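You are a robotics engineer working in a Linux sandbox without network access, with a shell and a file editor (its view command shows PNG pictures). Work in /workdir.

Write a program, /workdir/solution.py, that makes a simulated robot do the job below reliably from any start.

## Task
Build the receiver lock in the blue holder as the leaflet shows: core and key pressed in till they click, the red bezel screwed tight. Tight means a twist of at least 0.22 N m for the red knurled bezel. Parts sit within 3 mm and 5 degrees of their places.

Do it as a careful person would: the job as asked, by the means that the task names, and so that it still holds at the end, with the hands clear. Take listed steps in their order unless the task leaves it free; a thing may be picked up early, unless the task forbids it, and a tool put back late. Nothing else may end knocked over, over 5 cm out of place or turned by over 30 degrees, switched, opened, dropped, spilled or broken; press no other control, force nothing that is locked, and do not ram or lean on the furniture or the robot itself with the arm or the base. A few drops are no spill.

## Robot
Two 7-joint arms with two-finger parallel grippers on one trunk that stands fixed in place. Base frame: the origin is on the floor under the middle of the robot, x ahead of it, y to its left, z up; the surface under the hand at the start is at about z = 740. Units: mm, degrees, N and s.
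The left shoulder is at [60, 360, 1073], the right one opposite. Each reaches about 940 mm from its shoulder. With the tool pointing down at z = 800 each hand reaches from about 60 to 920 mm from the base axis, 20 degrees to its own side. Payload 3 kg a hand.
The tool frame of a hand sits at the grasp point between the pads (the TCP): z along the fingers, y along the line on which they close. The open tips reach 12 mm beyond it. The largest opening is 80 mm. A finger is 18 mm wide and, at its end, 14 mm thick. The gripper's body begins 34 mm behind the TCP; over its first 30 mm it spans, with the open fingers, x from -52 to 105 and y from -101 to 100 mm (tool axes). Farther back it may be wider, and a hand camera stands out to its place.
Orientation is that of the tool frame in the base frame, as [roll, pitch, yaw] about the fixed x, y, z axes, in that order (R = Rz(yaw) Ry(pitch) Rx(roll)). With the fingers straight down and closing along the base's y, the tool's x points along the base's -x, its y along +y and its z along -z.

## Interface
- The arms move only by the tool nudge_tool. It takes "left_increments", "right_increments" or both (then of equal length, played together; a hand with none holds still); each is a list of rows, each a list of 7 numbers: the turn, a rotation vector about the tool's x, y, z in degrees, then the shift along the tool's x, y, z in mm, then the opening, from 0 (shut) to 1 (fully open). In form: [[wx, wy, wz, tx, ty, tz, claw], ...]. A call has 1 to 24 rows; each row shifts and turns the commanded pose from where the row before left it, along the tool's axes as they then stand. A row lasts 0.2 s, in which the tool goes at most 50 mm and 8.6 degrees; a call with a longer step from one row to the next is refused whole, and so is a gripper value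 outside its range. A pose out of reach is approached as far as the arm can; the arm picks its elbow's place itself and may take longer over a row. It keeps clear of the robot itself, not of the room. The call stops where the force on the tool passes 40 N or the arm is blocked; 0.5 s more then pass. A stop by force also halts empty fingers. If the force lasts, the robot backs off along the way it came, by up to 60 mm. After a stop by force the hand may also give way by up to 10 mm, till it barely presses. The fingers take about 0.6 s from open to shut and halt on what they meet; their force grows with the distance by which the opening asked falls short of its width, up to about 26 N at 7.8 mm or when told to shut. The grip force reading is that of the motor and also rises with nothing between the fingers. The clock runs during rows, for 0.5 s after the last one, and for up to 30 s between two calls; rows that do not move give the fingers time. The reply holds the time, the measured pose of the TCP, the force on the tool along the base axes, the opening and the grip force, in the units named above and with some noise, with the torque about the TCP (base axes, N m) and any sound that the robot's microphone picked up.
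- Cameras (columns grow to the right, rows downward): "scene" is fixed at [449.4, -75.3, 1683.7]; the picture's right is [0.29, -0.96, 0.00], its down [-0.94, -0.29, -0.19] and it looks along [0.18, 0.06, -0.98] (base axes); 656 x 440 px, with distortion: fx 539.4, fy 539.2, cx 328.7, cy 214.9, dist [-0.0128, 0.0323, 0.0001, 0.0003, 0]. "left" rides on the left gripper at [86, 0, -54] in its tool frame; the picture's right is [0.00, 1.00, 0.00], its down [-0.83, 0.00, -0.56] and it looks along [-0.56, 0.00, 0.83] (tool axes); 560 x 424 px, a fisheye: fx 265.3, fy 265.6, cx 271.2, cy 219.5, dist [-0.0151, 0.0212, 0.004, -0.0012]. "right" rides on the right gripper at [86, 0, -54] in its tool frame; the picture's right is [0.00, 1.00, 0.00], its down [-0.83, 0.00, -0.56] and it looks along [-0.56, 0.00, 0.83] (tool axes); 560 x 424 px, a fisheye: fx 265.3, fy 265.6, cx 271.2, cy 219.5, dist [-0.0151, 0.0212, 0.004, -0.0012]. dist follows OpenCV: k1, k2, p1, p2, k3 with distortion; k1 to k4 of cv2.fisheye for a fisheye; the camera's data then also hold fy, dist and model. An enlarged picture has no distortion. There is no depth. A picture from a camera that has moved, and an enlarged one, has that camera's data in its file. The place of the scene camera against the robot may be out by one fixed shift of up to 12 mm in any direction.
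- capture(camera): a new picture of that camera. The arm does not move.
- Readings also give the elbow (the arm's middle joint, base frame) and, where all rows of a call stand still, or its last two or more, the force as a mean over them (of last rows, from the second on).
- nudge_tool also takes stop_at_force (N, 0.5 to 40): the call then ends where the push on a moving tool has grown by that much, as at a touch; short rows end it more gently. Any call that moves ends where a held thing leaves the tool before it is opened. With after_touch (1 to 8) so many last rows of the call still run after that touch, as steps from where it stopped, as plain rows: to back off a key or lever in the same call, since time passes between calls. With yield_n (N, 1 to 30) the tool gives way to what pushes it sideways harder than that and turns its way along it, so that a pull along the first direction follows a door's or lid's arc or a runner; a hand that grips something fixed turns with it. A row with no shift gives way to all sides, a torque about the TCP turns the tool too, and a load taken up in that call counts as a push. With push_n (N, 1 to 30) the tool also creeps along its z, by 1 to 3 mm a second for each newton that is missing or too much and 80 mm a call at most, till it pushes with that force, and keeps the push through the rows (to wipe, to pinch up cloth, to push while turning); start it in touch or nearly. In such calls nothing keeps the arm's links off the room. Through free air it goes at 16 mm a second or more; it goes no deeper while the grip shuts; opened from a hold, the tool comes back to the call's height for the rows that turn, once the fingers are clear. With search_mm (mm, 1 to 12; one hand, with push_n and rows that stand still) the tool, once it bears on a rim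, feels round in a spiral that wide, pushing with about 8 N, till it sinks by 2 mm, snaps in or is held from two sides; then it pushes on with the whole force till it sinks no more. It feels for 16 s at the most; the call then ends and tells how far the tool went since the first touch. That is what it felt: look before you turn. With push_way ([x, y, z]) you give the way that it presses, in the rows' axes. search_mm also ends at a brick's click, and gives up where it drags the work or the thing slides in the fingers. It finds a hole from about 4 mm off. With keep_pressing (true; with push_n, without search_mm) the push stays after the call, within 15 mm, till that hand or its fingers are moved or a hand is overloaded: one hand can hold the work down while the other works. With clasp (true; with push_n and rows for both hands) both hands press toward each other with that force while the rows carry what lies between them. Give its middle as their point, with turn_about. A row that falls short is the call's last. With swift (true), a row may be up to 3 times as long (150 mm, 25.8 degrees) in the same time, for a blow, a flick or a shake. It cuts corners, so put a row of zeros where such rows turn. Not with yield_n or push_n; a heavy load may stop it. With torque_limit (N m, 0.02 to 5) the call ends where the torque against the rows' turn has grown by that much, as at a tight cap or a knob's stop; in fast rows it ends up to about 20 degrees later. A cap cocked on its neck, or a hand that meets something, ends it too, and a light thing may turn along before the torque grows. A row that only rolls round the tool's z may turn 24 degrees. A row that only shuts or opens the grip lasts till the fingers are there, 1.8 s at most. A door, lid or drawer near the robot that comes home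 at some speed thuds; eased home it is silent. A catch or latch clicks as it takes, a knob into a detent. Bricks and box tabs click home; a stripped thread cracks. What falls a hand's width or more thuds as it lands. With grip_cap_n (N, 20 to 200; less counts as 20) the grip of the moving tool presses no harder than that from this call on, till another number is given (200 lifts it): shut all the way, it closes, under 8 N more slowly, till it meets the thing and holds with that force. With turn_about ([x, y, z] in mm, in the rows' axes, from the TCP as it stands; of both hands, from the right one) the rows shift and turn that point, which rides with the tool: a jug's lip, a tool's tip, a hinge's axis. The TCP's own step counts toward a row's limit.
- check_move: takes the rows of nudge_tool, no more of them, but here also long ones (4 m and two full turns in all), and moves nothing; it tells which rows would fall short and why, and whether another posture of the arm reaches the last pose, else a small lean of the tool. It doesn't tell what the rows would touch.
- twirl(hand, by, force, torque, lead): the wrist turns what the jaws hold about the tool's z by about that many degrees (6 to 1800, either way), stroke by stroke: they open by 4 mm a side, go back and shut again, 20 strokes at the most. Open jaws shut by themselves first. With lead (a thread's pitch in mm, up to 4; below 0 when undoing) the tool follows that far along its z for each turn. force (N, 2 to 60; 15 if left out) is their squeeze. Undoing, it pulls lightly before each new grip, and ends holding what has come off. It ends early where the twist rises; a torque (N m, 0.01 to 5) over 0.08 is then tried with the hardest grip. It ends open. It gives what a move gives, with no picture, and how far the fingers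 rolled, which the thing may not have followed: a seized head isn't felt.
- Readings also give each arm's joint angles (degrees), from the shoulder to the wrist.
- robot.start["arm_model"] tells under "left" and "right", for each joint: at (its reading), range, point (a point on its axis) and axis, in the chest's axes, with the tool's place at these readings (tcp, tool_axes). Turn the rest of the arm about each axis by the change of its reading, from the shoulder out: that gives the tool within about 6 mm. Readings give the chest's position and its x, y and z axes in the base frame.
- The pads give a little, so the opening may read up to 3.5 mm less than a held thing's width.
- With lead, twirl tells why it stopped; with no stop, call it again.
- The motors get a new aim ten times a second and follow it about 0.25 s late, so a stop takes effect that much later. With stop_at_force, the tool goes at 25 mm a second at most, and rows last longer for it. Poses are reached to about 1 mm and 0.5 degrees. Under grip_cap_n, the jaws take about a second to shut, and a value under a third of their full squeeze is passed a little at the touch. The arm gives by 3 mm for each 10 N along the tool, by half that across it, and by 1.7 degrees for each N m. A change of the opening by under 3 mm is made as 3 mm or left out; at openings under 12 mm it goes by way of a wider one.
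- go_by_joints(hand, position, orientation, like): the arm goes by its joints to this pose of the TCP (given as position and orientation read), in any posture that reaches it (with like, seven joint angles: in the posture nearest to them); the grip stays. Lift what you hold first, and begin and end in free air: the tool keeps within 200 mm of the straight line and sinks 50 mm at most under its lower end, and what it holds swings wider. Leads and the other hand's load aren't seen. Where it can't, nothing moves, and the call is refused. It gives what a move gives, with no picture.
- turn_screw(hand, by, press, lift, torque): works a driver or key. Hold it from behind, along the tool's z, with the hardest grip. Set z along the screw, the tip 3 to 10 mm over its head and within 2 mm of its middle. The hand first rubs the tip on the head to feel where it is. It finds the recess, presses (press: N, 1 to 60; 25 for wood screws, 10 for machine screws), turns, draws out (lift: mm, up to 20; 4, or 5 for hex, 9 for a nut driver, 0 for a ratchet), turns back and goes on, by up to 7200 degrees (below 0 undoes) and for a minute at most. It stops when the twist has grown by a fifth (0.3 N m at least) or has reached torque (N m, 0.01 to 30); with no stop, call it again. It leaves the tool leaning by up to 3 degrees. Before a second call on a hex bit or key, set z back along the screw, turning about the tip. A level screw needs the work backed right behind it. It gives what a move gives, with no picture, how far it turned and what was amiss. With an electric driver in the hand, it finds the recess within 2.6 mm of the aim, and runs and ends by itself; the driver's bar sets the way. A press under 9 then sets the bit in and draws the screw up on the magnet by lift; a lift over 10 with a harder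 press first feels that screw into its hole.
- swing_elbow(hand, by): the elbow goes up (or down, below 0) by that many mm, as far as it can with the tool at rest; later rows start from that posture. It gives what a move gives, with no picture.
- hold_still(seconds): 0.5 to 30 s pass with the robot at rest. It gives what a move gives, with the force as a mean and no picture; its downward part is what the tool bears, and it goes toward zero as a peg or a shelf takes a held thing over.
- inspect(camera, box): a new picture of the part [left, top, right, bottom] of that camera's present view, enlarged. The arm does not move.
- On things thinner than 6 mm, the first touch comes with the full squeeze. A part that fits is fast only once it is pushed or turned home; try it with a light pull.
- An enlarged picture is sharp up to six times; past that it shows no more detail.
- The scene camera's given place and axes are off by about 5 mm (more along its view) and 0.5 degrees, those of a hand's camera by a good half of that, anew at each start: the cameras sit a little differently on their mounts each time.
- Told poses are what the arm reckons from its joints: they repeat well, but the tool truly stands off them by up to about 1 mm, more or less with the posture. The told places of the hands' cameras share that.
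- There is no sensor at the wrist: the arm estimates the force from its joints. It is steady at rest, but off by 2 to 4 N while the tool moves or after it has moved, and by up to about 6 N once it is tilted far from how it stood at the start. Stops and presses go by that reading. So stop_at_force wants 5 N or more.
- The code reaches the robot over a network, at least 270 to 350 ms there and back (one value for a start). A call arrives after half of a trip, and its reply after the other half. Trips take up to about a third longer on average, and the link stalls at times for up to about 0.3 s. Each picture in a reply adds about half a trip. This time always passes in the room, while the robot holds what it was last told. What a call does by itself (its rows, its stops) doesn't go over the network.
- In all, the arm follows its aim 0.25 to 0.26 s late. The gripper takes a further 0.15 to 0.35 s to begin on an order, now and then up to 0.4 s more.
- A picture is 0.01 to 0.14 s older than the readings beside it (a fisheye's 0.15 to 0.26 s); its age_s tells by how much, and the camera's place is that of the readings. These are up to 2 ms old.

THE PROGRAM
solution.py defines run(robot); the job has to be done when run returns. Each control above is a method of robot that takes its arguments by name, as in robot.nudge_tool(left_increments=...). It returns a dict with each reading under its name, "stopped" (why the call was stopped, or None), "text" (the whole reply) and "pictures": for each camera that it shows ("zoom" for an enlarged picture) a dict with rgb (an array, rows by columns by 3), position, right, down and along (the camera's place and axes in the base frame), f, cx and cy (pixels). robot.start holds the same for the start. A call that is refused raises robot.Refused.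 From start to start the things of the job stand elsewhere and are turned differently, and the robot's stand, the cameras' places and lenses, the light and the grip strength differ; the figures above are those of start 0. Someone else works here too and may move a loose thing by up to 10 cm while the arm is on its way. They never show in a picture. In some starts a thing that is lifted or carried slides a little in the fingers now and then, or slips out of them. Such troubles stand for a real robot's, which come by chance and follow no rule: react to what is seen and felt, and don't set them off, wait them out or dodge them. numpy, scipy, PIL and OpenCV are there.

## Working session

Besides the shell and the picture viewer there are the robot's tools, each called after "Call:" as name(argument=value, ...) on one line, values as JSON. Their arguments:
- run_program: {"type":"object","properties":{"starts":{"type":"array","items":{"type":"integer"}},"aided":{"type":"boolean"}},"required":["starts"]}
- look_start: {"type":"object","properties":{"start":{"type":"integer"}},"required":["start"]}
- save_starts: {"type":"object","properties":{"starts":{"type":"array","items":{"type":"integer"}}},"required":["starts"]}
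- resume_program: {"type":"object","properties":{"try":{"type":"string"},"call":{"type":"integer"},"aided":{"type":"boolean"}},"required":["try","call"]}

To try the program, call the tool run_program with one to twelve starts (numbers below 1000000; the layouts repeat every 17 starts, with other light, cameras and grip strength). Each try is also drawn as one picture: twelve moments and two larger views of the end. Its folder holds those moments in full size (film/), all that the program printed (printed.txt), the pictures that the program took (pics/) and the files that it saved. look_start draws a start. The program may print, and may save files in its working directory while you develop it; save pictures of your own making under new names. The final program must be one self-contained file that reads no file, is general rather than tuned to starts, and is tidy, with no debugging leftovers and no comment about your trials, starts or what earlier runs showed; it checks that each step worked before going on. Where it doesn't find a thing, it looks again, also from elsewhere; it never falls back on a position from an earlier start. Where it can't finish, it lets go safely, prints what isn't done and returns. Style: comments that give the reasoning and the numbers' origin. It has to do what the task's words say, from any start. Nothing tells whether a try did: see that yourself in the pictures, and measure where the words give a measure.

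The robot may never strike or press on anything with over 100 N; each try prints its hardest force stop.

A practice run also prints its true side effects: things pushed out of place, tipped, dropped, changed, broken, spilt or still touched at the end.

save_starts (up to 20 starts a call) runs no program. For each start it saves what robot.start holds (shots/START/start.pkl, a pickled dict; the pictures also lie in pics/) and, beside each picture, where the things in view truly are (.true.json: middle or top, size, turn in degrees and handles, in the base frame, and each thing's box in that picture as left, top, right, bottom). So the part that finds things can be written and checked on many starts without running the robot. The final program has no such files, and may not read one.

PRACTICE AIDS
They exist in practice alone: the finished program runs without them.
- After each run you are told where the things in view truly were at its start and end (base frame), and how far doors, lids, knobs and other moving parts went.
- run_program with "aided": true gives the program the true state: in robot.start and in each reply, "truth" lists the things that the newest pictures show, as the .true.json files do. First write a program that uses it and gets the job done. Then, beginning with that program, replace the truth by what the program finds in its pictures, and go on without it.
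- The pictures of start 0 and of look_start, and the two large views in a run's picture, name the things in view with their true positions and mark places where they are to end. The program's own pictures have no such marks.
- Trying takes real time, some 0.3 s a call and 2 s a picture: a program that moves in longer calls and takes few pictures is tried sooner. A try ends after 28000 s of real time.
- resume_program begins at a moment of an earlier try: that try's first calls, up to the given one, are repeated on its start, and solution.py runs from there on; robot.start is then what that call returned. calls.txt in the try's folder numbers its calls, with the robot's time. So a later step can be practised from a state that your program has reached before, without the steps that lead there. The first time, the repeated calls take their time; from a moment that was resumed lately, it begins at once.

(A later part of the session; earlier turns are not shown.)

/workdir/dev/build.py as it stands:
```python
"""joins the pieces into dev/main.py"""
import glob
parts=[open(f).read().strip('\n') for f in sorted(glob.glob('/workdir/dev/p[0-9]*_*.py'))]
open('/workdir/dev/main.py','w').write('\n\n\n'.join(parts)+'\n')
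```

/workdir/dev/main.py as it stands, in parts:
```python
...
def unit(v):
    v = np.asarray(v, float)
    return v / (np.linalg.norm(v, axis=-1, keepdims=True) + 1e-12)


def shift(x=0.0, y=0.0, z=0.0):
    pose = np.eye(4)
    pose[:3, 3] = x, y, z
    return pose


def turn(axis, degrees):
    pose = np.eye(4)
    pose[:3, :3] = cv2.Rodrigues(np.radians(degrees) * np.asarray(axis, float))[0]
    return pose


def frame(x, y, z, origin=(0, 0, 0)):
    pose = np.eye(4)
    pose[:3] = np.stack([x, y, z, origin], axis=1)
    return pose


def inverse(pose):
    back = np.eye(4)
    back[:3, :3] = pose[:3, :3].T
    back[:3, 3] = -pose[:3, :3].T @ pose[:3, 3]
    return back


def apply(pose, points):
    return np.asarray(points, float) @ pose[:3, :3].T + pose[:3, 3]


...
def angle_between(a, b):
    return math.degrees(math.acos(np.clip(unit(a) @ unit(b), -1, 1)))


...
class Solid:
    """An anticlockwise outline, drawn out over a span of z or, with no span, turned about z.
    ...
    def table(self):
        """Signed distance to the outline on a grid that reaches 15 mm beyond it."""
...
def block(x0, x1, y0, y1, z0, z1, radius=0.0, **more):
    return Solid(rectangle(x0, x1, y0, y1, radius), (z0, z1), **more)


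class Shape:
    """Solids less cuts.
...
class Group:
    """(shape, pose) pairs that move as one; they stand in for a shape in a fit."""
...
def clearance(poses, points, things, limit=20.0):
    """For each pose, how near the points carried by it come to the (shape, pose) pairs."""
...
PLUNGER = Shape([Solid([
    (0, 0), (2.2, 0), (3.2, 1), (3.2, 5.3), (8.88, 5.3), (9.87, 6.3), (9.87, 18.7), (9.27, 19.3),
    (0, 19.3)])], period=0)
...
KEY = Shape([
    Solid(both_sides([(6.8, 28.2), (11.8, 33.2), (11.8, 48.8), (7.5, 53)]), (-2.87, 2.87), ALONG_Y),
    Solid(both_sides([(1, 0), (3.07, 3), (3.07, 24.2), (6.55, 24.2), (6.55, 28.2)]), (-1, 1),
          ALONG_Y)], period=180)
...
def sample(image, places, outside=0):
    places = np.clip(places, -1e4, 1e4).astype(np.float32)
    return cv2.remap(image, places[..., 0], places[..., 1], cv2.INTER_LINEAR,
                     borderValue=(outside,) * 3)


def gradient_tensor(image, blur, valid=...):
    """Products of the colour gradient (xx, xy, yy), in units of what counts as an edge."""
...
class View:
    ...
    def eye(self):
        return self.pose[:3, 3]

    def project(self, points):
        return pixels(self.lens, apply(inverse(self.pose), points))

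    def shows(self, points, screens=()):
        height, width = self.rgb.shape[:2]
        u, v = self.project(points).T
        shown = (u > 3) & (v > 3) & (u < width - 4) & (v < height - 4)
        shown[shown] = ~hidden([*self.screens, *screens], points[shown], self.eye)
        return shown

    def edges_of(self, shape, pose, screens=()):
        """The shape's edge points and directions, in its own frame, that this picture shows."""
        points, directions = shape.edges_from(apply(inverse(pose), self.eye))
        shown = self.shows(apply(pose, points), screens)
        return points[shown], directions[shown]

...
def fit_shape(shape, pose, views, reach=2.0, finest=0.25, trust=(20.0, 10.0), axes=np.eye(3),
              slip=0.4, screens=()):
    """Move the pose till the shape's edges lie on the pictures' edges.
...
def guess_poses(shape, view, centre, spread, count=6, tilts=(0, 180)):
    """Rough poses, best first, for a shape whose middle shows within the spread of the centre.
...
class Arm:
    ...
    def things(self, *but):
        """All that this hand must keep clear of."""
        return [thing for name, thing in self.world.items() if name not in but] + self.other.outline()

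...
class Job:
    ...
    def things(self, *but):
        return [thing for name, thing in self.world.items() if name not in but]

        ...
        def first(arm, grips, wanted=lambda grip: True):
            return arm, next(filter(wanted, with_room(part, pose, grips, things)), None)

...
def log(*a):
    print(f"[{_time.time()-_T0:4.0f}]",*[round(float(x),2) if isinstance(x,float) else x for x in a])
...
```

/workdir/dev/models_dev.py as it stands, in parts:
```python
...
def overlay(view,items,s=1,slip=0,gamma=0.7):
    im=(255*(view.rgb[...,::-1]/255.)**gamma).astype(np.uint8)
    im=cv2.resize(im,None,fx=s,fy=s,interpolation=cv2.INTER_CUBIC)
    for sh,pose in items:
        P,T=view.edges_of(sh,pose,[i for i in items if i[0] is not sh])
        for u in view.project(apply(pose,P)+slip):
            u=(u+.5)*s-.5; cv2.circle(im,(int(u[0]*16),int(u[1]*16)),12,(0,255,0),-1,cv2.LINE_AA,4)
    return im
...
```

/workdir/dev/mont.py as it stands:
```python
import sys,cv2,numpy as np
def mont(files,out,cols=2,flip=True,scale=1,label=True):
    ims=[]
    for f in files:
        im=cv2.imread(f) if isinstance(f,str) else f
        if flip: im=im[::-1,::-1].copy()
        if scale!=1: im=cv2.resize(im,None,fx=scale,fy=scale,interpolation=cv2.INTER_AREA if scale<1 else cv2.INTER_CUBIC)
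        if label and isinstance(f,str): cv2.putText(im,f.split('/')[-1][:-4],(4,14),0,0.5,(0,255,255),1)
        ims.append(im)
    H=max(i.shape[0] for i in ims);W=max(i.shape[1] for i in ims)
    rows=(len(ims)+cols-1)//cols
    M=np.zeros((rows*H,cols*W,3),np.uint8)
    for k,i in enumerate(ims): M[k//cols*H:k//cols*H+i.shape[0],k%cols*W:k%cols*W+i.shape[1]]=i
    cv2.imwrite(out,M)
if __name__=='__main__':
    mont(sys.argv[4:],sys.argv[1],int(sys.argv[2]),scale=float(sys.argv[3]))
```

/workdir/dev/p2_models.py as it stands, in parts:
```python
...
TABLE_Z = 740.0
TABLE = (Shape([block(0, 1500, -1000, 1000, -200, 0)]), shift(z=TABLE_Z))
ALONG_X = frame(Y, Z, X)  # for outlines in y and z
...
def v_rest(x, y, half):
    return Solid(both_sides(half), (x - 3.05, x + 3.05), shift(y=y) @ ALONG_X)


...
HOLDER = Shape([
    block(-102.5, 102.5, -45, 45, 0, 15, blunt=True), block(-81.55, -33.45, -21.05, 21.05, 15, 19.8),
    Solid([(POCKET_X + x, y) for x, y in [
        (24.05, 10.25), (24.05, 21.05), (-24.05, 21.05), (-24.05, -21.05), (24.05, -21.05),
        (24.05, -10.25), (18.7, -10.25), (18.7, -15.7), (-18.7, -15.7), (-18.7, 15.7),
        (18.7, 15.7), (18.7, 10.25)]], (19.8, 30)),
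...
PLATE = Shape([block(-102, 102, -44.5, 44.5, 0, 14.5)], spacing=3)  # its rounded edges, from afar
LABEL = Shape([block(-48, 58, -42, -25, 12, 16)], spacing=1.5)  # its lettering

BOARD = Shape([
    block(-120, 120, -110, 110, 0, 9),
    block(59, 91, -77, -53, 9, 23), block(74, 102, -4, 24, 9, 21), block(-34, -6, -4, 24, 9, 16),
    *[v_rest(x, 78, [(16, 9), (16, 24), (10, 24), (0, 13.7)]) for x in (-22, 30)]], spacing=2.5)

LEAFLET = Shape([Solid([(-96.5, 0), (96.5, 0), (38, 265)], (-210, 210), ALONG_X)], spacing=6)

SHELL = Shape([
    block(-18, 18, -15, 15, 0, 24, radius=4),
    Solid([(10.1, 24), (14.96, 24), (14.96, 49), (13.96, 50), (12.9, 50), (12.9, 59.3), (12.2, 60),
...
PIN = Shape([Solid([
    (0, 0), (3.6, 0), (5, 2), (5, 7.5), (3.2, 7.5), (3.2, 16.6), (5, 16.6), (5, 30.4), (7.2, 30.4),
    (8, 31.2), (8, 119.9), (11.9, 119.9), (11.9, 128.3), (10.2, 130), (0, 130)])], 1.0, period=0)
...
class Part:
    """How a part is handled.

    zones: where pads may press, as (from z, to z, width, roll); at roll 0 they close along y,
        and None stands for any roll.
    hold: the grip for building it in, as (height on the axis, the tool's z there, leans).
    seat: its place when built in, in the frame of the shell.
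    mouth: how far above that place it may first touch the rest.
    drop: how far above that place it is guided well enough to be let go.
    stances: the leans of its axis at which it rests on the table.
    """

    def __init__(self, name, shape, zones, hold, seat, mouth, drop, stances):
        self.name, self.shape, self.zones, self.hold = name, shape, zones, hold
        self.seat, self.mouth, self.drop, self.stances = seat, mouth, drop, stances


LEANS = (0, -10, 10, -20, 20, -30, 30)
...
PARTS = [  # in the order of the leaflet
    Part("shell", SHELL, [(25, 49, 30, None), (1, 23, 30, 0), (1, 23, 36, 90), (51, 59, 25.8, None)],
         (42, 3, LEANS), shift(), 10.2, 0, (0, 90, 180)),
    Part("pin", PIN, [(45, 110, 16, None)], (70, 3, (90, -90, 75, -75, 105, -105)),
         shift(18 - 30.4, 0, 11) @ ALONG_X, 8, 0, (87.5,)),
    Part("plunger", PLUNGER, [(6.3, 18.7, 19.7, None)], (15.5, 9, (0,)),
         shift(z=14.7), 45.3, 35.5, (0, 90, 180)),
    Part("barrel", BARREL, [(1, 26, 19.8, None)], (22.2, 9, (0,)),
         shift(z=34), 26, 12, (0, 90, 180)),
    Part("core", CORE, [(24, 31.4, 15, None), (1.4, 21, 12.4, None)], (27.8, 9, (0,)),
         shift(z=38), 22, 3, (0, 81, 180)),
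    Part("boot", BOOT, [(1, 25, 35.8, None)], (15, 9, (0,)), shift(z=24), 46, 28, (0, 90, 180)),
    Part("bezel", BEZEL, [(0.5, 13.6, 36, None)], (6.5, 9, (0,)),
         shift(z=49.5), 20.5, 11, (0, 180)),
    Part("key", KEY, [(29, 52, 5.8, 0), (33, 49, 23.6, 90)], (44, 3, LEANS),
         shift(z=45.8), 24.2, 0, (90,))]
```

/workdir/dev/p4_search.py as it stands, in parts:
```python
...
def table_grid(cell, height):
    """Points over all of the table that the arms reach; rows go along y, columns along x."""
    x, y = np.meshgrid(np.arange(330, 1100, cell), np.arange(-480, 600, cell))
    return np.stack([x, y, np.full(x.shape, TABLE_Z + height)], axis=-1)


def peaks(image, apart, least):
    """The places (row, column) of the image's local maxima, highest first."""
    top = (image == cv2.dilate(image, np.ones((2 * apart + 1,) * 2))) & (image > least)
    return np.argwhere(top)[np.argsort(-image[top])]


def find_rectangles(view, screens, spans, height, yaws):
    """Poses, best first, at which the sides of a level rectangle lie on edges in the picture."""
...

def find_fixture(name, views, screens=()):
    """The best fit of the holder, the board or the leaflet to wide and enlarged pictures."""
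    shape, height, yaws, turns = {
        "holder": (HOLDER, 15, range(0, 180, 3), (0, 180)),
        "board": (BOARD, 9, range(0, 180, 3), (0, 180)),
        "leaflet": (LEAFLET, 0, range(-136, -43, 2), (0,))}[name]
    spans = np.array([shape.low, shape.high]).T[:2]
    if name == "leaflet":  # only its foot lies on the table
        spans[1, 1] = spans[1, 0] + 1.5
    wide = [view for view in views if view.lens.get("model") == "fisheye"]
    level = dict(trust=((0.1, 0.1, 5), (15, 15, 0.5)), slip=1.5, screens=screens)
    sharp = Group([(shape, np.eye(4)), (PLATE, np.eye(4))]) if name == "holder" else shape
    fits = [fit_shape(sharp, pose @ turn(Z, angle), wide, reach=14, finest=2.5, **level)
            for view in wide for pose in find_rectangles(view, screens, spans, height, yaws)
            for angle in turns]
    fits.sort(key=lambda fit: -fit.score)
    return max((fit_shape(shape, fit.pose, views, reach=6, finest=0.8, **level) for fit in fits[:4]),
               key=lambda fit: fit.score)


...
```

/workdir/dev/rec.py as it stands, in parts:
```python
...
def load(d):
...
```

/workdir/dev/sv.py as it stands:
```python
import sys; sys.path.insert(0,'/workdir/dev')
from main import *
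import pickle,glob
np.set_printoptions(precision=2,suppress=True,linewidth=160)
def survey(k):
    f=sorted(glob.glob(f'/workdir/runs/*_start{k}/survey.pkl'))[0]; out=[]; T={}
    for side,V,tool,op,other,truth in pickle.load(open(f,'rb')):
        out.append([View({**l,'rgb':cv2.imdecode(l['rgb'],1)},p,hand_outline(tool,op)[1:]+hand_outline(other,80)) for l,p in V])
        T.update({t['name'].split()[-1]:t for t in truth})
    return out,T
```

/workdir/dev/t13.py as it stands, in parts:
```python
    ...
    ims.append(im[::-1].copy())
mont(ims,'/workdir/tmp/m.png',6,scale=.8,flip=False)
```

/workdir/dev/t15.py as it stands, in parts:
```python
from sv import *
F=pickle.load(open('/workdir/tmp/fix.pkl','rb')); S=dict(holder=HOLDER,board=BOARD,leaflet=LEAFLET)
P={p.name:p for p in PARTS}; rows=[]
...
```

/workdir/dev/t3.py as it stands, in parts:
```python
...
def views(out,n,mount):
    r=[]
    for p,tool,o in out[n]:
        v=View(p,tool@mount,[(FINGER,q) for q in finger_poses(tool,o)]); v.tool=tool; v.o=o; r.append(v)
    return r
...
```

```bash
cd /workdir; python3 - <<'E'
s=open('dev/p4_search.py').read()
a=s.index('def find_fixture')
s=s[:a]+'''def find_fixture(shape, views, screens=(), load=()):
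    """The best fit of the holder with its load, the board or the leaflet to pictures from above."""
    spans = np.array([shape.low, shape.high]).T[:2]
    height, yaws, turns = 12, range(0, 180, 3), (0, 180)
    if shape is LEAFLET:  # it faces the robot, and only its foot lies on the table
        height, yaws, turns = 0, range(-136, -43, 2), (0,)
        spans[1, 1] = spans[1, 0] + 1.5
    fine = Group([(shape, np.eye(4)), *load])
    coarse = Group([*fine.members, (PLATE, np.eye(4))]) if shape is HOLDER else fine
    wide = [view for view in views if view.lens.get("model") == "fisheye"]
    level = dict(trust=((0.1, 0.1, 5), (15, 15, 0.5)), slip=1.5, screens=screens)
    fits = [fit_shape(coarse, pose @ turn(Z, angle), wide, reach=14, finest=2.5, **level)
            for view in wide for pose in find_rectangles(view, screens, spans, height, yaws)
            for angle in turns]
    fits.sort(key=lambda fit: -fit.score)
    return max((fit_shape(fine, fit.pose, views, reach=6, finest=0.8, **level) for fit in fits[:4]),
               key=lambda fit: fit.score)


def on_level(eye, points, z):
    """Where the lines of sight through the points meet the level."""
    return eye + (points - eye) * (z - eye[2]) / (points[..., 2:] - eye[2])


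def settle(shape, pose, eye, ground):
    """The pose, moved along the line of sight till the shape rests on the ground."""
    sight = unit(apply(pose, shape.middle) - eye)
    poses = np.array([shift(*(step * sight)) @ pose for step in np.arange(-45, 40, 1.5)])
    return poses[np.argmax(clearance(poses, shape.skin[::7], ground, limit=1) < 0)]


class Finder:
    """Looks for parts among the edges, in enlarged pictures, that no known thing accounts for."""

    CELL = 2.0

    def __init__(self, views, fixtures):
        self.views, self.ground = views, [TABLE, *fixtures]
        self.grid = table_grid(self.CELL, 16)  # about the height of a part's middle
        holders = [pose for shape, pose in fixtures if shape is HOLDER]
        printed = [(LABEL, pose) for pose in holders] + [f for f in fixtures if f[0] is LEAFLET]
        known = [*fixtures, *((PLATE, pose) for pose in holders)]
        self.plans = [self.stray_edges(view, printed, known) for view in views]

    def cells(self, view, points):
        """Column and row of the grid's cells that lie in line with the points."""
        places = on_level(view.eye, points, self.grid[0, 0, 2]) - self.grid[0, 0]
        return np.clip(np.rint(places[:, :2] / self.CELL), 0,
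                       np.array(self.grid.shape[1::-1]) - 1).astype(np.int32)

    def stray_edges(self, view, printed, known):
        """A plan of the edges' directions, less all print and the edges of known things."""
        tensor = gradient_tensor(view.rgb, 1.5)
        power = tensor[..., :1] + tensor[..., 2:]
        tensor = cv2.GaussianBlur(tensor * np.clip(power / 3 - 0.3, 0, 1) / (power + 1e-6), (0, 0), 2)
        feet = on_level(view.eye, self.grid, TABLE_Z).reshape(-1, 3)
        free = view.shows(feet, printed).reshape(self.grid.shape[:2]).astype(np.uint8)
        for shape, pose in known:
            columns, rows = self.cells(view, apply(pose, view.edges_of(shape, pose)[0])).T
            free[rows, columns] = 0
        return sample(tensor, view.project(self.grid)) * cv2.erode(free, np.ones((4, 4)))[..., None]

    def spots(self):
        """Places where stray edges run in more than one direction, clearest first."""
        bends = []
        for plan in self.plans:
            xx, xy, yy = cv2.split(cv2.GaussianBlur(plan, (0, 0), 9 / self.CELL))
            bends.append(xx + yy - np.hypot(xx - yy, 2 * xy))
        # A grey plunger on the grey table gives 0.09, the bare table under 0.01.
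        return [self.grid[row, column] for row, column in peaks(np.max(bends, axis=0), 6, 0.04)[:25]]

    def gaps(self, view, shape, pose):
        """How far each cell of the grid lies outside the shape's outline in the view."""
        outside = np.ones(self.grid.shape[:2], np.uint8)
        cv2.fillConvexPoly(outside, cv2.convexHull(self.cells(view, apply(pose, shape.skin[::3]))), 0)
        return self.CELL * cv2.distanceTransform(outside, cv2.DIST_L2, 3)

    def strike_out(self, shape, pose):
        for view, plan in zip(self.views, self.plans):
            plan[self.gaps(view, shape, pose) < 4] = 0

    def best_view(self, point):
        """The number of the view that shows the point nearest to its middle."""
        return np.argmin([np.abs(view.project(point) / view.rgb.shape[1::-1] - 0.5).max()
                          + (not view.shows(point[None])[0]) for view in self.views])

    def rate(self, part, pose):
        """A fit from this pose, and its merit: 0.35 to 0.75 for the right thing.

        Its edges are to be there, as stray ones; its colour is to be right; and no edges are to
        run on beyond its outline, as they do where it was fitted to a piece of something bigger.
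        """
        shape, k = part.shape, self.best_view(apply(pose, part.shape.middle))
        view, density = self.views[k], self.plans[k][..., 0] + self.plans[k][..., 2]
        pose = fit_shape(shape, pose, [view], reach=max(4, shape.radius / 8), finest=2, slip=0.01,
                         trust=(10, 4), screens=self.ground[1:]).pose
        fit = fit_shape(shape, pose, [view], finest=0.5, slip=0.01, trust=(10, 2),
                        screens=self.ground[1:])
        skin = apply(fit.pose, shape.skin[::5])
        shown = view.shows(skin, self.ground[1:])
        if shown.mean() < 0.45:
            return -np.inf, fit.pose
        gaps = self.gaps(view, shape, fit.pose)
        red, green, blue = np.log(np.median(sample(view.rgb, view.project(skin[shown])[None])[0], axis=0)
                                  / view.grey + 0.01)
        tint = np.array([(red + green + blue) / 3, min(red - green, 0.7), green - blue])
        off_colour = (((tint - part.tint) / [0.5, 0.15, 0.15]) ** 2).sum()
        return fit.share + 0.4 * min(density[gaps <= 3].mean(), 0.3) - 0.04 * off_colour \\
            - 0.5 * density[(gaps > 3) & (gaps < 9)].mean(), fit.pose

    def find(self, part, hints):
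        """The part's pose, or None. The hints are tried first."""
        shape = part.shape
        found = [self.rate(part, pose) for pose in hints]
        if all(merit < 0.42 for merit, _ in found):
            for spot in self.spots():
                view = self.views[self.best_view(spot)]
                guesses = guess_poses(shape, view, spot, max(20, shape.radius), 3,
                                      (75, 105) if shape is PIN else (0, 180))
                found += [self.rate(part, settle(shape, pose, view.eye, self.ground))
                          for pose in guesses]
        found.sort(key=lambda entry: -entry[0])
        log("found", part.name, [(round(float(m), 2), apply(p, shape.middle).round().tolist()) for m, p in found[:1] + [f for f in found if np.linalg.norm(apply(f[1], shape.middle) - apply(found[0][1], shape.middle)) > 15][:1]])
        if not found or found[0][0] < 0.25:
            return None
        self.strike_out(shape, found[0][1])
        return found[0][1]
'''
s=s.replace("np.arange(330, 1100, cell), np.arange(-480, 600, cell)","np.arange(330, 1040, cell), np.arange(-440, 600, cell)")
open('dev/p4_search.py','w').write(s)
s=open('dev/p2_models.py').read()
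s=s.replace('''    stances: the leans of its axis at which it rests on the table.
    """

    def __init__(self, name, shape, zones, hold, seat, mouth, drop, stances):''','''    stances: the leans of its axis at which it rests on the table.
    tint: its colour against the table's, as logarithms: brightness, red to green, green to blue.
    """

    def __init__(self, name, shape, zones, hold, seat, mouth, drop, stances, tint):''')
s=s.replace("self.stances = seat, mouth, drop, stances\n","self.stances = seat, mouth, drop, stances\n        self.tint = tint\n")
for a,b in (("10.2, 0, (0, 90, 180))","(0, 0, 0)"),("8, 0, (87.5,))","(-0.2, 0.05, 0.05)"),("35.5, (0, 90, 180))","(-0.5, 0, 0)"),("26, 12, (0, 90, 180))","(-0.55, 0.2, 0.55)"),("(0, 81, 180))","(-0.4, 0.05, 0.1)"),("28, (0, 90, 180))","(-1.5, 0.05, 0.05)"),("11, (0, 180))","(-0.6, 0.65, 0.2)"),("0, (90,))","(-0.3, 0.35, 0.35)")):
    assert s.count(a)==1,a
    s=s.replace(a,a[:-1]+", "+b+")")
s+='''BOARD_PLACES = {"pin": shift(-72, 78, 25) @ ALONG_X, "key": shift(75, -65, 9)}  # rests and stand
SEARCH_ORDER = ("pin", "key", "bezel", "barrel", "boot", "shell", "plunger", "core")  # plainest last
'''
s=s.replace('''    block(59, 91, -77, -53, 9, 23),''','''    block(71, 79, -66.5, -63.5, 9, 23.1, cut=True, blunt=True), block(59, 91, -77, -53, 9, 23),''')
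open('dev/p2_models.py','w').write(s)
E
python3 dev/build.py; cat > dev/t14.py <<'E'
from sv import *
import time
cv2.setNumThreads(1); P={p.name:p for p in PARTS}
for k in map(int,sys.argv[1:]):
    V,T=survey(k); W=V[0]+V[1]; t0=time.time()
    for w in V:
        for v in w: v.grey=np.median([u.rgb[::8,::8] for u in w[1:]],axis=(0,1,2))
    L=(LEAFLET,find_fixture(LEAFLET,W).pose); fx=[L]+[(s,find_fixture(s,W,[L]).pose) for s in (HOLDER,BOARD)]
    f=Finder(V[0][1:]+V[1][1:],fx); out=[]
    for n in SEARCH_ORDER:
        p=f.find(P[n],[fx[2][1]@BOARD_PLACES[n]] if n in BOARD_PLACES else [])
        if p is None: out.append(n+':NONE'); continue
        e=np.linalg.norm(apply(p,P[n].shape.middle)-T[n]['centre']); t=angle_between(p[:3,2],Z)-T[n]['tilt']
        out.append(f"{n}:{e:.0f}/{t:.0f}"+('!!' if e>10 or abs(t)>15 else ''))
    print('R',k,round(time.time()-t0),np.linalg.norm(fx[1][1][:2,3]-T['holder']['centre'][:2]).round(),*out)
E
export OMP_NUM_THREADS=1 OPENBLAS_NUM_THREADS=1; (python3 dev/t14.py 0 1 2 3 4 5 6 7 > tmp/o1 &  python3 dev/t14.py 8 9 10 11 12 13 14 15 16 > tmp/o2; wait); grep -h '^R' tmp/o1 tmp/o2; for n in pin key bezel barrel boot shell plunger core; do echo $n $(grep -h "found $n" tmp/o1 tmp/o2 | sed -E 's/.*found [a-z]+ //; s/, \[[^]]*\]//g; s/[][() ]//g'); done
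```

```text
R 0 32 3.0 pin:3/-1 key:3/1 bezel:2/2 barrel:1/1 boot:3/1 shell:8/167!! plunger:4/2 core:2/3
R 1 19 1.0 pin:3/-1 key:6/0 bezel:1/1 barrel:1/2 boot:1/176!! shell:2/-1 plunger:3/-2 core:2/1
R 2 19 1.0 pin:5/-1 key:4/-0 bezel:6/-0 barrel:3/1 boot:5/132!! shell:441/167!! plunger:4/1 core:7/6
R 3 25 2.0 pin:2/-1 key:11/1!! bezel:4/1 barrel:2/1 boot:4/0 shell:3/0 plunger:7/2 core:74/60!!
R 4 23 1.0 pin:3/-1 key:13/9!! bezel:2/5 barrel:2/5 boot:3/1 shell:1/1 plunger:7/14 core:3/3
R 5 22 2.0 pin:4/-1 key:4/3 bezel:3/2 barrel:4/157!! boot:4/179!! shell:3/-1 plunger:3/-0 core:155/94!!
R 6 18 2.0 pin:2/-1 key:3/1 bezel:2/2 barrel:1/1 boot:7/142!! shell:2/1 plunger:2/3 core:NONE
R 7 28 1.0 pin:3/-1 key:2/2 bezel:2/5 barrel:1/1 boot:2/134!! shell:256/57!! plunger:7/3 core:3/3
R 8 41 2.0 pin:3/-1 key:11/0!! bezel:2/1 barrel:3/1 boot:4/179!! shell:3/0 plunger:3/-177!! core:31/80!!
R 9 25 1.0 pin:5/2 key:11/1!! bezel:4/0 barrel:1/1 boot:2/179!! shell:4/1 plunger:2/3 core:94/79!!
R 10 19 1.0 pin:2/-1 key:2/-1 bezel:1/0 barrel:2/1 boot:5/170!! shell:3/1 plunger:5/2 core:150/74!!
R 11 30 4.0 pin:3/-1 key:138/21!! bezel:2/1 barrel:1/8 boot:2/0 shell:5/-0 plunger:4/10 core:2/2
R 12 22 5.0 pin:2/-1 key:2/1 bezel:3/1 barrel:3/2 boot:3/-1 shell:175/156!! plunger:5/9 core:2/2
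R 13 20 0.0 pin:1/-1 key:3/1 bezel:2/2 barrel:1/1 boot:4/5 shell:356/167!! plunger:4/6 core:3/4
R 14 19 2.0 pin:5/-1 key:4/-0 bezel:5/5 barrel:4/1 boot:5/139!! shell:6/1 plunger:5/3 core:4/1
R 15 21 1.0 pin:2/-1 key:2/1 bezel:2/2 barrel:1/-5 boot:4/-1 shell:2/1 plunger:4/10 core:3/-0
R 16 18 2.0 pin:1/3 key:1/0 bezel:1/0 barrel:3/1 boot:0/0 shell:203/168!! plunger:5/1 core:3/2
pin 0.48 0.53 0.54 0.55 0.43 0.63 0.48 0.51 0.57 0.44 0.72 0.68 0.57 0.55 0.6 0.5 0.48
key 0.75 0.7,0.17 0.75 0.51,0.38 0.55,0.45 0.56 0.78 0.59 0.59,0.45 0.66,0.3 0.59 0.3,0.23 0.77 0.69 0.77 0.71 0.74
bezel 0.38,0.11 0.43,-0.13 0.47,-0.41 0.55,-0.12 0.3,-0.03 0.4,-0.1 0.31,-0.03 0.33,0.04 0.28,0.1 0.67,0.36 0.64,-0.24 0.42,-0.08 0.54,-0.24 0.32,0.11 0.48,-0.21 0.33,0.1 0.65,-0.13
barrel 0.45,0.19 0.47,0.09 0.46,-0.09 0.42,0.06 0.32,-0.04 0.47,-0.03 0.48,-0.12 0.62,0.18 0.45,0.2 0.55,-0.01 0.49,-0.03 0.53,0.05 0.54,-0.07 0.44,-0.15 0.49,0.06 0.38,0.17 0.49,-0.1
boot 0.44,0.35 0.56,0.13 0.6,0.14 0.55,0.25 0.59,0.25 0.58,0.33 0.59,0.19 0.68,0.11 0.6,0.29 0.59,0.17 0.37,0.12 0.67,0.34 0.57,0.09 0.36,0.17 0.66,0.21 0.66,0.21 0.7,0.14
shell 0.54,0.42 0.42,0.34 0.73,0.61 0.54,0.42 0.7,0.37 0.51,0.46 0.62,0.4 0.49,0.47 0.61,0.58 0.55,0.45 0.51,0.51 0.58,0.47 0.56,0.51 0.68,0.62 0.58,0.32 0.47,0.41 0.58,0.57
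plunger 0.48,0.31 0.46,0.29 0.45,0.41 0.53,0.42 0.59,0.42 0.6,0.45 0.65,0.38 0.47,0.35 0.69,0.43 0.62,0.36 0.55,0.39 0.59,0.4 0.73,0.35 0.5,0.3 0.66,0.4 0.67,0.24 0.47,0.35
core 0.32,0.21 0.47,0.22 0.44,0.34 0.51,0.37 0.41,0.36 0.43,0.38 0.25,0.22 0.39,0.15 0.38,0.36 0.4,0.33 0.42,0.41 0.4,0.24 0.5,0.18 0.37,0.27 0.49,0.28 0.37,0.19 0.43,0.33
```

```bash
cd /workdir; cat > tmp/a.py <<'E'
import sys; sys.path.insert(0,'/workdir/dev')
from sv import *
from models_dev import overlay
from mont import mont
F=pickle.load(open('/workdir/tmp/fix.pkl','rb')); ims=[]; P={p.name:p for p in PARTS}
for k,n in ((3,'key'),(4,'key'),(8,'key'),(11,'key'),(3,'core'),(6,'core'),(8,'core'),(5,'core'),(0,'shell'),(7,'shell'),(5,'barrel'),(8,'plunger')):
    V,T=survey(k); tiles=V[0][1:]+V[1][1:]; c=np.array(T[n]['centre']); v=min(tiles,key=lambda v:np.abs(v.project(c)-280).max())
    im=overlay(v,[(BOARD,F[k]['board'])]+([(KEY,F[k]['board']@BOARD_PLACES['key'])] if n=='key' else []),s=2); u=(v.project(c)*2).astype(int)
    im=cv2.copyMakeBorder(im,200,200,200,200,0)[u[1]+30:u[1]+370,u[0]+30:u[0]+370].copy(); cv2.putText(im,f'{k} {n}',(4,20),0,.7,(0,255,255),2); ims.append(im)
    if n=='key': print(k,T['key'],apply(inverse(shift(*T['board']['centre'][:2],740)@turn(Z,T['board']['yaw'])),c))
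mont(ims,'/workdir/tmp/m.png',4,flip=False)
E
python3 tmp/a.py
```

```text
3 {'name': 'orange key', 'centre': [590.0, -24.0, 775.0], 'size': [24.0, 6.0, 53.0], 'yaw': -88.0, 'tilt': 3, 'foot_top_z': [749.0, 802.0]} [ 75.82 -63.69  35.  ]
4 {'name': 'orange key', 'centre': [569.0, 48.0, 775.0], 'size': [24.0, 6.0, 53.0], 'yaw': -98.0, 'tilt': 3, 'foot_top_z': [749.0, 802.0]} [ 74.53 -63.24  35.  ]
8 {'name': 'orange key', 'centre': [601.0, -20.0, 775.0], 'size': [24.0, 6.0, 53.0], 'yaw': -90.0, 'tilt': 3, 'foot_top_z': [749.0, 802.0]} [ 75. -64.  35.]
11 {'name': 'orange key', 'centre': [651.0, 30.0, 775.0], 'size': [24.0, 6.0, 53.0], 'yaw': -90.0, 'tilt': 3, 'foot_top_z': [749.0, 802.0]} [ 75. -64.  35.]
```

View /workdir/tmp/m.png

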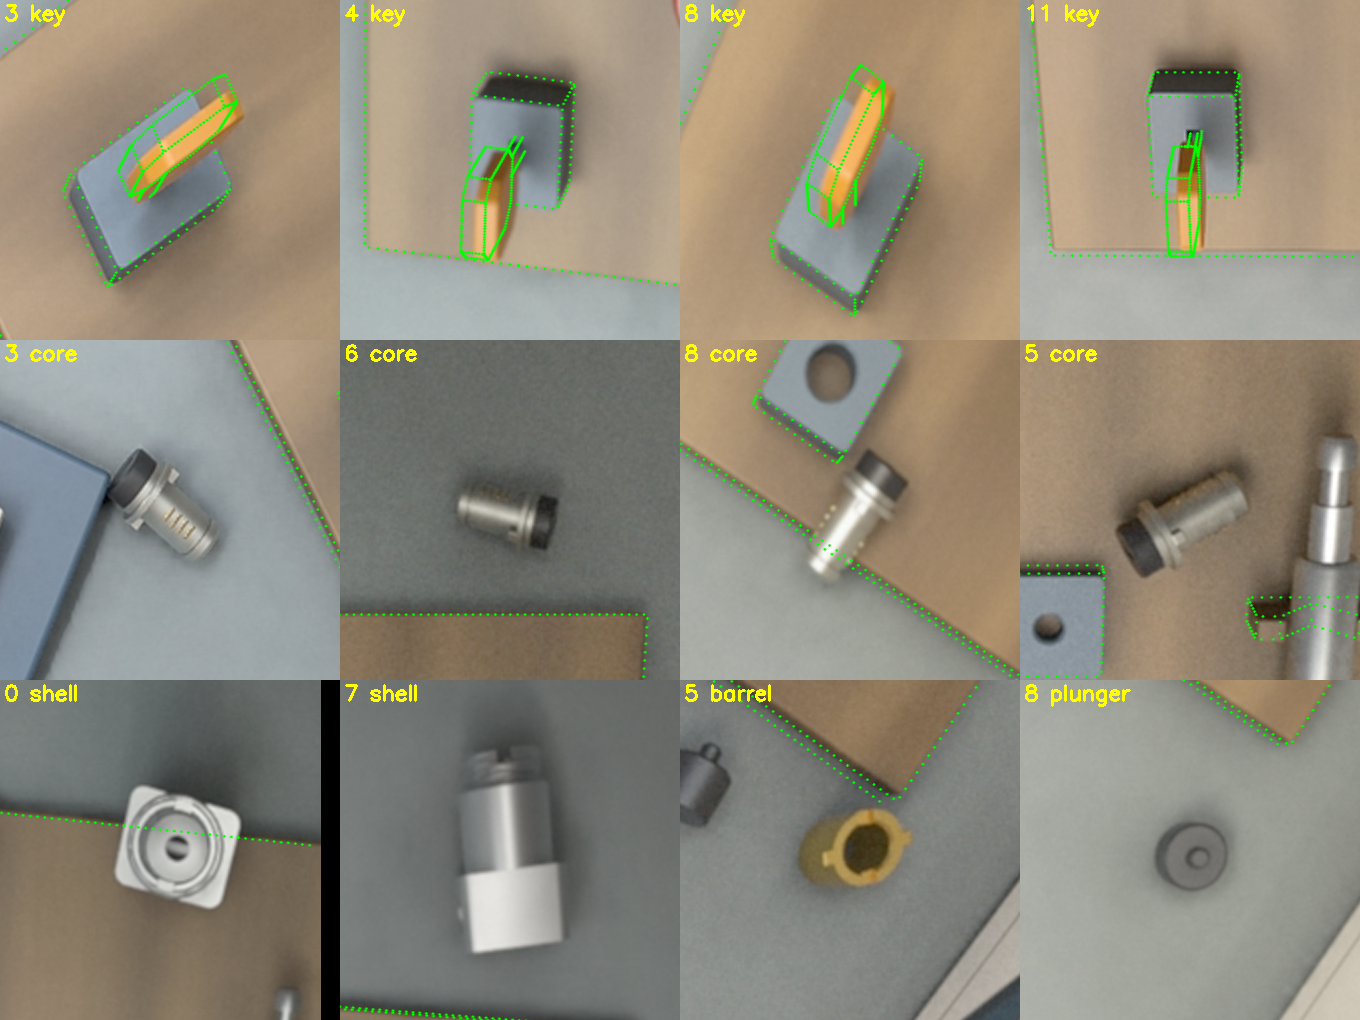

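```bash
cd /workdir; python3 - <<'E'
s=open('dev/p2_models.py').read()
a=s.index('BOARD = Shape(['); b=s.index('LEAFLET =')
s=s[:a]+'''BOARD = Shape([
    block(-120, 120, -110, 110, 0, 9),
    block(59, 91, -77, -53, 9, 23), block(71, 79, -66.5, -63.5, 9, 23.1, cut=True, blunt=True),
    block(74, 102, -4, 24, 9, 21), block(-34, -6, -4, 24, 9, 16),
    Solid([(0, 9), (6.8, 9), (6.8, 21.1), (0, 21.1)], pose=shift(88, 10), cut=True),
    Solid([(0, 9), (3.8, 9), (3.8, 16.1), (0, 16.1)], pose=shift(-20, 10), cut=True),
    *[v_rest(x, 78, [(16, 9), (16, 24), (10, 24), (0, 13.7)]) for x in (-22, 30)]], spacing=2.5)

'''+s[b:]
s=s.replace('''BOARD_PLACES = {"pin": shift(-72, 78, 25) @ ALONG_X, "key": shift(75, -65, 9)}  # rests and stand''','''BOARD_PLACES = {"pin": [shift(-72, 78, 25) @ ALONG_X],  # on the board's rests and in its stand
                "key": [shift(75, -65, 9) @ turn(X, lean) for lean in (-7, -3.5, 0, 3.5, 7)]}''')
open('dev/p2_models.py','w').write(s)
s=open('dev/p4_search.py').read()
s=s.replace('''        return fit.share + 0.4 * min(density[gaps <= 3].mean(), 0.3) - 0.04 * off_colour \\
            - 0.5 * density[(gaps > 3) & (gaps < 9)].mean(), fit.pose''','''        return (fit.share - 0.15) * math.sqrt(fit.length / shape.radius / 10) - 0.04 * off_colour \\
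            + 0.5 * density[gaps <= 3].mean() - 0.5 * density[(gaps > 3) & (gaps < 9)].mean(), fit.pose''')
open('dev/p4_search.py','w').write(s)
s=open('dev/t14.py').read()
s=s.replace("[fx[2][1]@BOARD_PLACES[n]] if n in BOARD_PLACES else []","[fx[2][1]@q for q in BOARD_PLACES.get(n,[])]").replace("t=angle_between(p[:3,2],Z)-T[n]['tilt']","t=angle_between(p[:3,2]*(np.sign(p[2,2]) if n=='boot' else 1),Z)-T[n]['tilt']")
open('dev/t14.py','w').write(s)
E
python3 dev/build.py; cat > dev/r14.sh <<'E'
export OMP_NUM_THREADS=1 OPENBLAS_NUM_THREADS=1; (python3 dev/t14.py 0 1 2 3 4 5 6 7 > tmp/o1 &  python3 dev/t14.py 8 9 10 11 12 13 14 15 16 > tmp/o2; wait); grep -h '^R' tmp/o1 tmp/o2; for n in pin key bezel barrel boot shell plunger core; do echo $n $(grep -h "found $n" tmp/o1 tmp/o2 | sed -E 's/.*found [a-z]+ //; s/, \[[^]]*\]//g; s/[][() ]//g'); done
E
bash dev/r14.sh
```

```text
R 0 37 3.0 pin:5/-2 key:3/1 bezel:2/2 barrel:1/1 boot:3/1 shell:4/4 plunger:4/2 core:2/3
R 1 13 1.0 pin:3/-1 key:1/-0 bezel:1/1 barrel:1/2 boot:1/4 shell:2/-1 plunger:3/-2 core:2/1
R 2 19 1.0 pin:5/-1 key:4/-0 bezel:6/-0 barrel:3/1 boot:5/0 shell:7/1 plunger:233/-80!! core:9/6
R 3 29 2.0 pin:2/-1 key:11/1!! bezel:4/1 barrel:2/1 boot:4/0 shell:3/0 plunger:7/2 core:2/2
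R 4 27 1.0 pin:2/-1 key:3/1 bezel:1/3 barrel:2/-4 boot:3/1 shell:1/1 plunger:2/3 core:3/3
R 5 17 2.0 pin:4/-1 key:4/2 bezel:3/2 barrel:1/0 boot:4/1 shell:3/-1 plunger:3/-0 core:4/1
R 6 19 2.0 pin:2/-1 key:3/1 bezel:2/2 barrel:1/1 boot:7/-0 shell:2/1 plunger:2/3 core:1/4
R 7 24 1.0 pin:3/-1 key:2/2 bezel:2/3 barrel:1/1 boot:2/-0 shell:6/1 plunger:99/84!! core:3/2
R 8 39 2.0 pin:3/-1 key:11/0!! bezel:2/1 barrel:3/1 boot:4/1 shell:3/0 plunger:3/-177!! core:3/7
R 9 20 1.0 pin:4/2 key:1/0 bezel:4/0 barrel:1/1 boot:2/1 shell:4/1 plunger:2/3 core:4/6
R 10 17 1.0 pin:2/-1 key:2/-1 bezel:1/0 barrel:2/1 boot:5/10 shell:3/1 plunger:5/2 core:1/4
R 11 25 4.0 pin:3/-1 key:72/143!! bezel:2/1 barrel:1/8 boot:2/0 shell:5/-0 plunger:4/10 core:2/2
R 12 21 5.0 pin:2/-1 key:2/1 bezel:3/1 barrel:3/2 boot:3/-1 shell:3/0 plunger:5/9 core:2/2
R 13 19 0.0 pin:1/-1 key:2/1 bezel:2/2 barrel:1/1 boot:4/5 shell:2/1 plunger:4/16!! core:3/4
R 14 18 2.0 pin:5/-1 key:4/-0 bezel:5/5 barrel:4/1 boot:5/-1 shell:6/1 plunger:5/3 core:4/1
R 15 20 1.0 pin:2/-1 key:2/1 bezel:2/2 barrel:1/-5 boot:4/-1 shell:2/1 plunger:4/10 core:3/-0
R 16 16 2.0 pin:1/3 key:1/0 bezel:1/0 barrel:3/1 boot:0/0 shell:4/1 plunger:5/1 core:3/2
pin 0.41,0.27 0.43 0.39,0.26 0.46 0.38,0.17 0.53 0.34,0.12 0.45 0.5 0.26,0.2 0.59 0.58 0.41,0.2 0.45 0.41,0.29 0.41,0.19 0.36,0.23
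key 0.49 0.53 0.52 0.27,0.13 0.45 0.43 0.52 0.4,0.19 0.35,0.33 0.5 0.41,0.13 0.32,0.25 0.52 0.48 0.53 0.49 0.49
bezel 0.5,-0.07 0.54,-0.06 0.46,-0.4 0.53,-0.04 0.4,0.05 0.53,-0.01 0.4,-0.09 0.45,0.0 0.43,0.24 0.71,0.36 0.63,-0.18 0.56,-0.06 0.66,-0.22 0.44,0.02 0.56,-0.24 0.45,-0.07 0.67,-0.11
barrel 0.54,0.2 0.48,-0.02 0.6,-0.23 0.5,0.05 0.5,-0.01 0.69,-0.01 0.51,-0.29 0.66,0.07 0.58,0.1 0.58,0.07 0.58,-0.04 0.5,-0.15 0.62,0.01 0.46,-0.04 0.54,0.12 0.47,0.04 0.53,-0.13
boot 0.56,0.24 0.65,-0.05 0.64,-0.07 0.71,0.13 0.68,0.24 0.7,0.1 0.62,0.07 0.78,0.13 0.79,0.07 0.67,0.05 0.43,0.01 0.78,0.12 0.63,-0.09 0.48,0.06 0.7,0.09 0.72,0.02 0.8,0.06
shell 0.58,0.19 0.4,0.12 0.63,0.44 0.68,0.22 0.84,0.14 0.53,0.23 0.73,0.23 0.49,0.29 0.78,0.32 0.63,0.19 0.58,0.15 0.63,0.25 0.64,0.19 0.84,0.39 0.73,0.13 0.6,0.16 0.64,0.17
plunger 0.52,0.41 0.56,0.23 0.39,0.36 0.48,0.3 0.45,0.25 0.63,0.27 0.61,0.26 0.39,0.38 0.72,0.19 0.48,0.39 0.51,0.25 0.53,0.26 0.6,0.35 0.48,0.27 0.51,0.34 0.55,0.35 0.37,0.31
core 0.47,0.17 0.54,0.09 0.39,0.09 0.46,0.29 0.53,0.14 0.44,0.13 0.32,0.11 0.28,0.18 0.34,0.11 0.44,0.25 0.43,0.19 0.33,0.11 0.65,0.07 0.5,0.16 0.61,0.18 0.49,0.02 0.54,0.22
```

```bash
cd /workdir; cat > tmp/a.py <<'E'
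import sys; sys.path.insert(0,'/workdir/dev')
from sv import *
from models_dev import overlay
from mont import mont
F=pickle.load(open('/workdir/tmp/fix.pkl','rb')); ims=[]; P={p.name:p for p in PARTS}; S=dict(holder=HOLDER,board=BOARD,leaflet=LEAFLET)
def crop(v,sh,p,tag):
    im=overlay(v,[(sh,p)],s=2); u=(v.project(apply(p,sh.middle))*2).astype(int)
    im=cv2.copyMakeBorder(im,200,200,200,200,0)[u[1]+70:u[1]+330,u[0]+70:u[0]+330].copy(); cv2.putText(im,tag,(4,20),0,.6,(0,255,255),2); ims.append(im)
for k in (3,8,11,2,7):
    V,T=survey(k)
    for w in V:
        for v in w: v.grey=np.median([u.rgb[::8,::8] for u in w[1:]],axis=(0,1,2))
    f=Finder(V[0][1:]+V[1][1:],[(S[n],p) for n,p in F[k].items()])
    if k in (3,8,11):
      for q in BOARD_PLACES['key']:
        m,p=f.rate(P['key'],F[k]['board']@q); crop(f.views[f.best_view(apply(p,KEY.middle))],KEY,p,f'{k} {m:.2f}')
    else:
      for n in SEARCH_ORDER[:-1]: p=f.find(P[n],[F[k]['board']@q for q in BOARD_PLACES.get(n,[])])
      crop(f.views[f.best_view(apply(p,PLUNGER.middle))],PLUNGER,p,f'{k}')
mont(ims,'/workdir/tmp/m.png',5,flip=False)
E
python3 tmp/a.py | grep plunger
```

```text
[  25] found plunger [(0.39, [632.0, 132.0, 757.0]), (0.36, [856.0, 201.0, 747.0])]
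[  47] found plunger [(0.39, [673.0, 216.0, 757.0]), (0.38, [577.0, 180.0, 753.0])]
```

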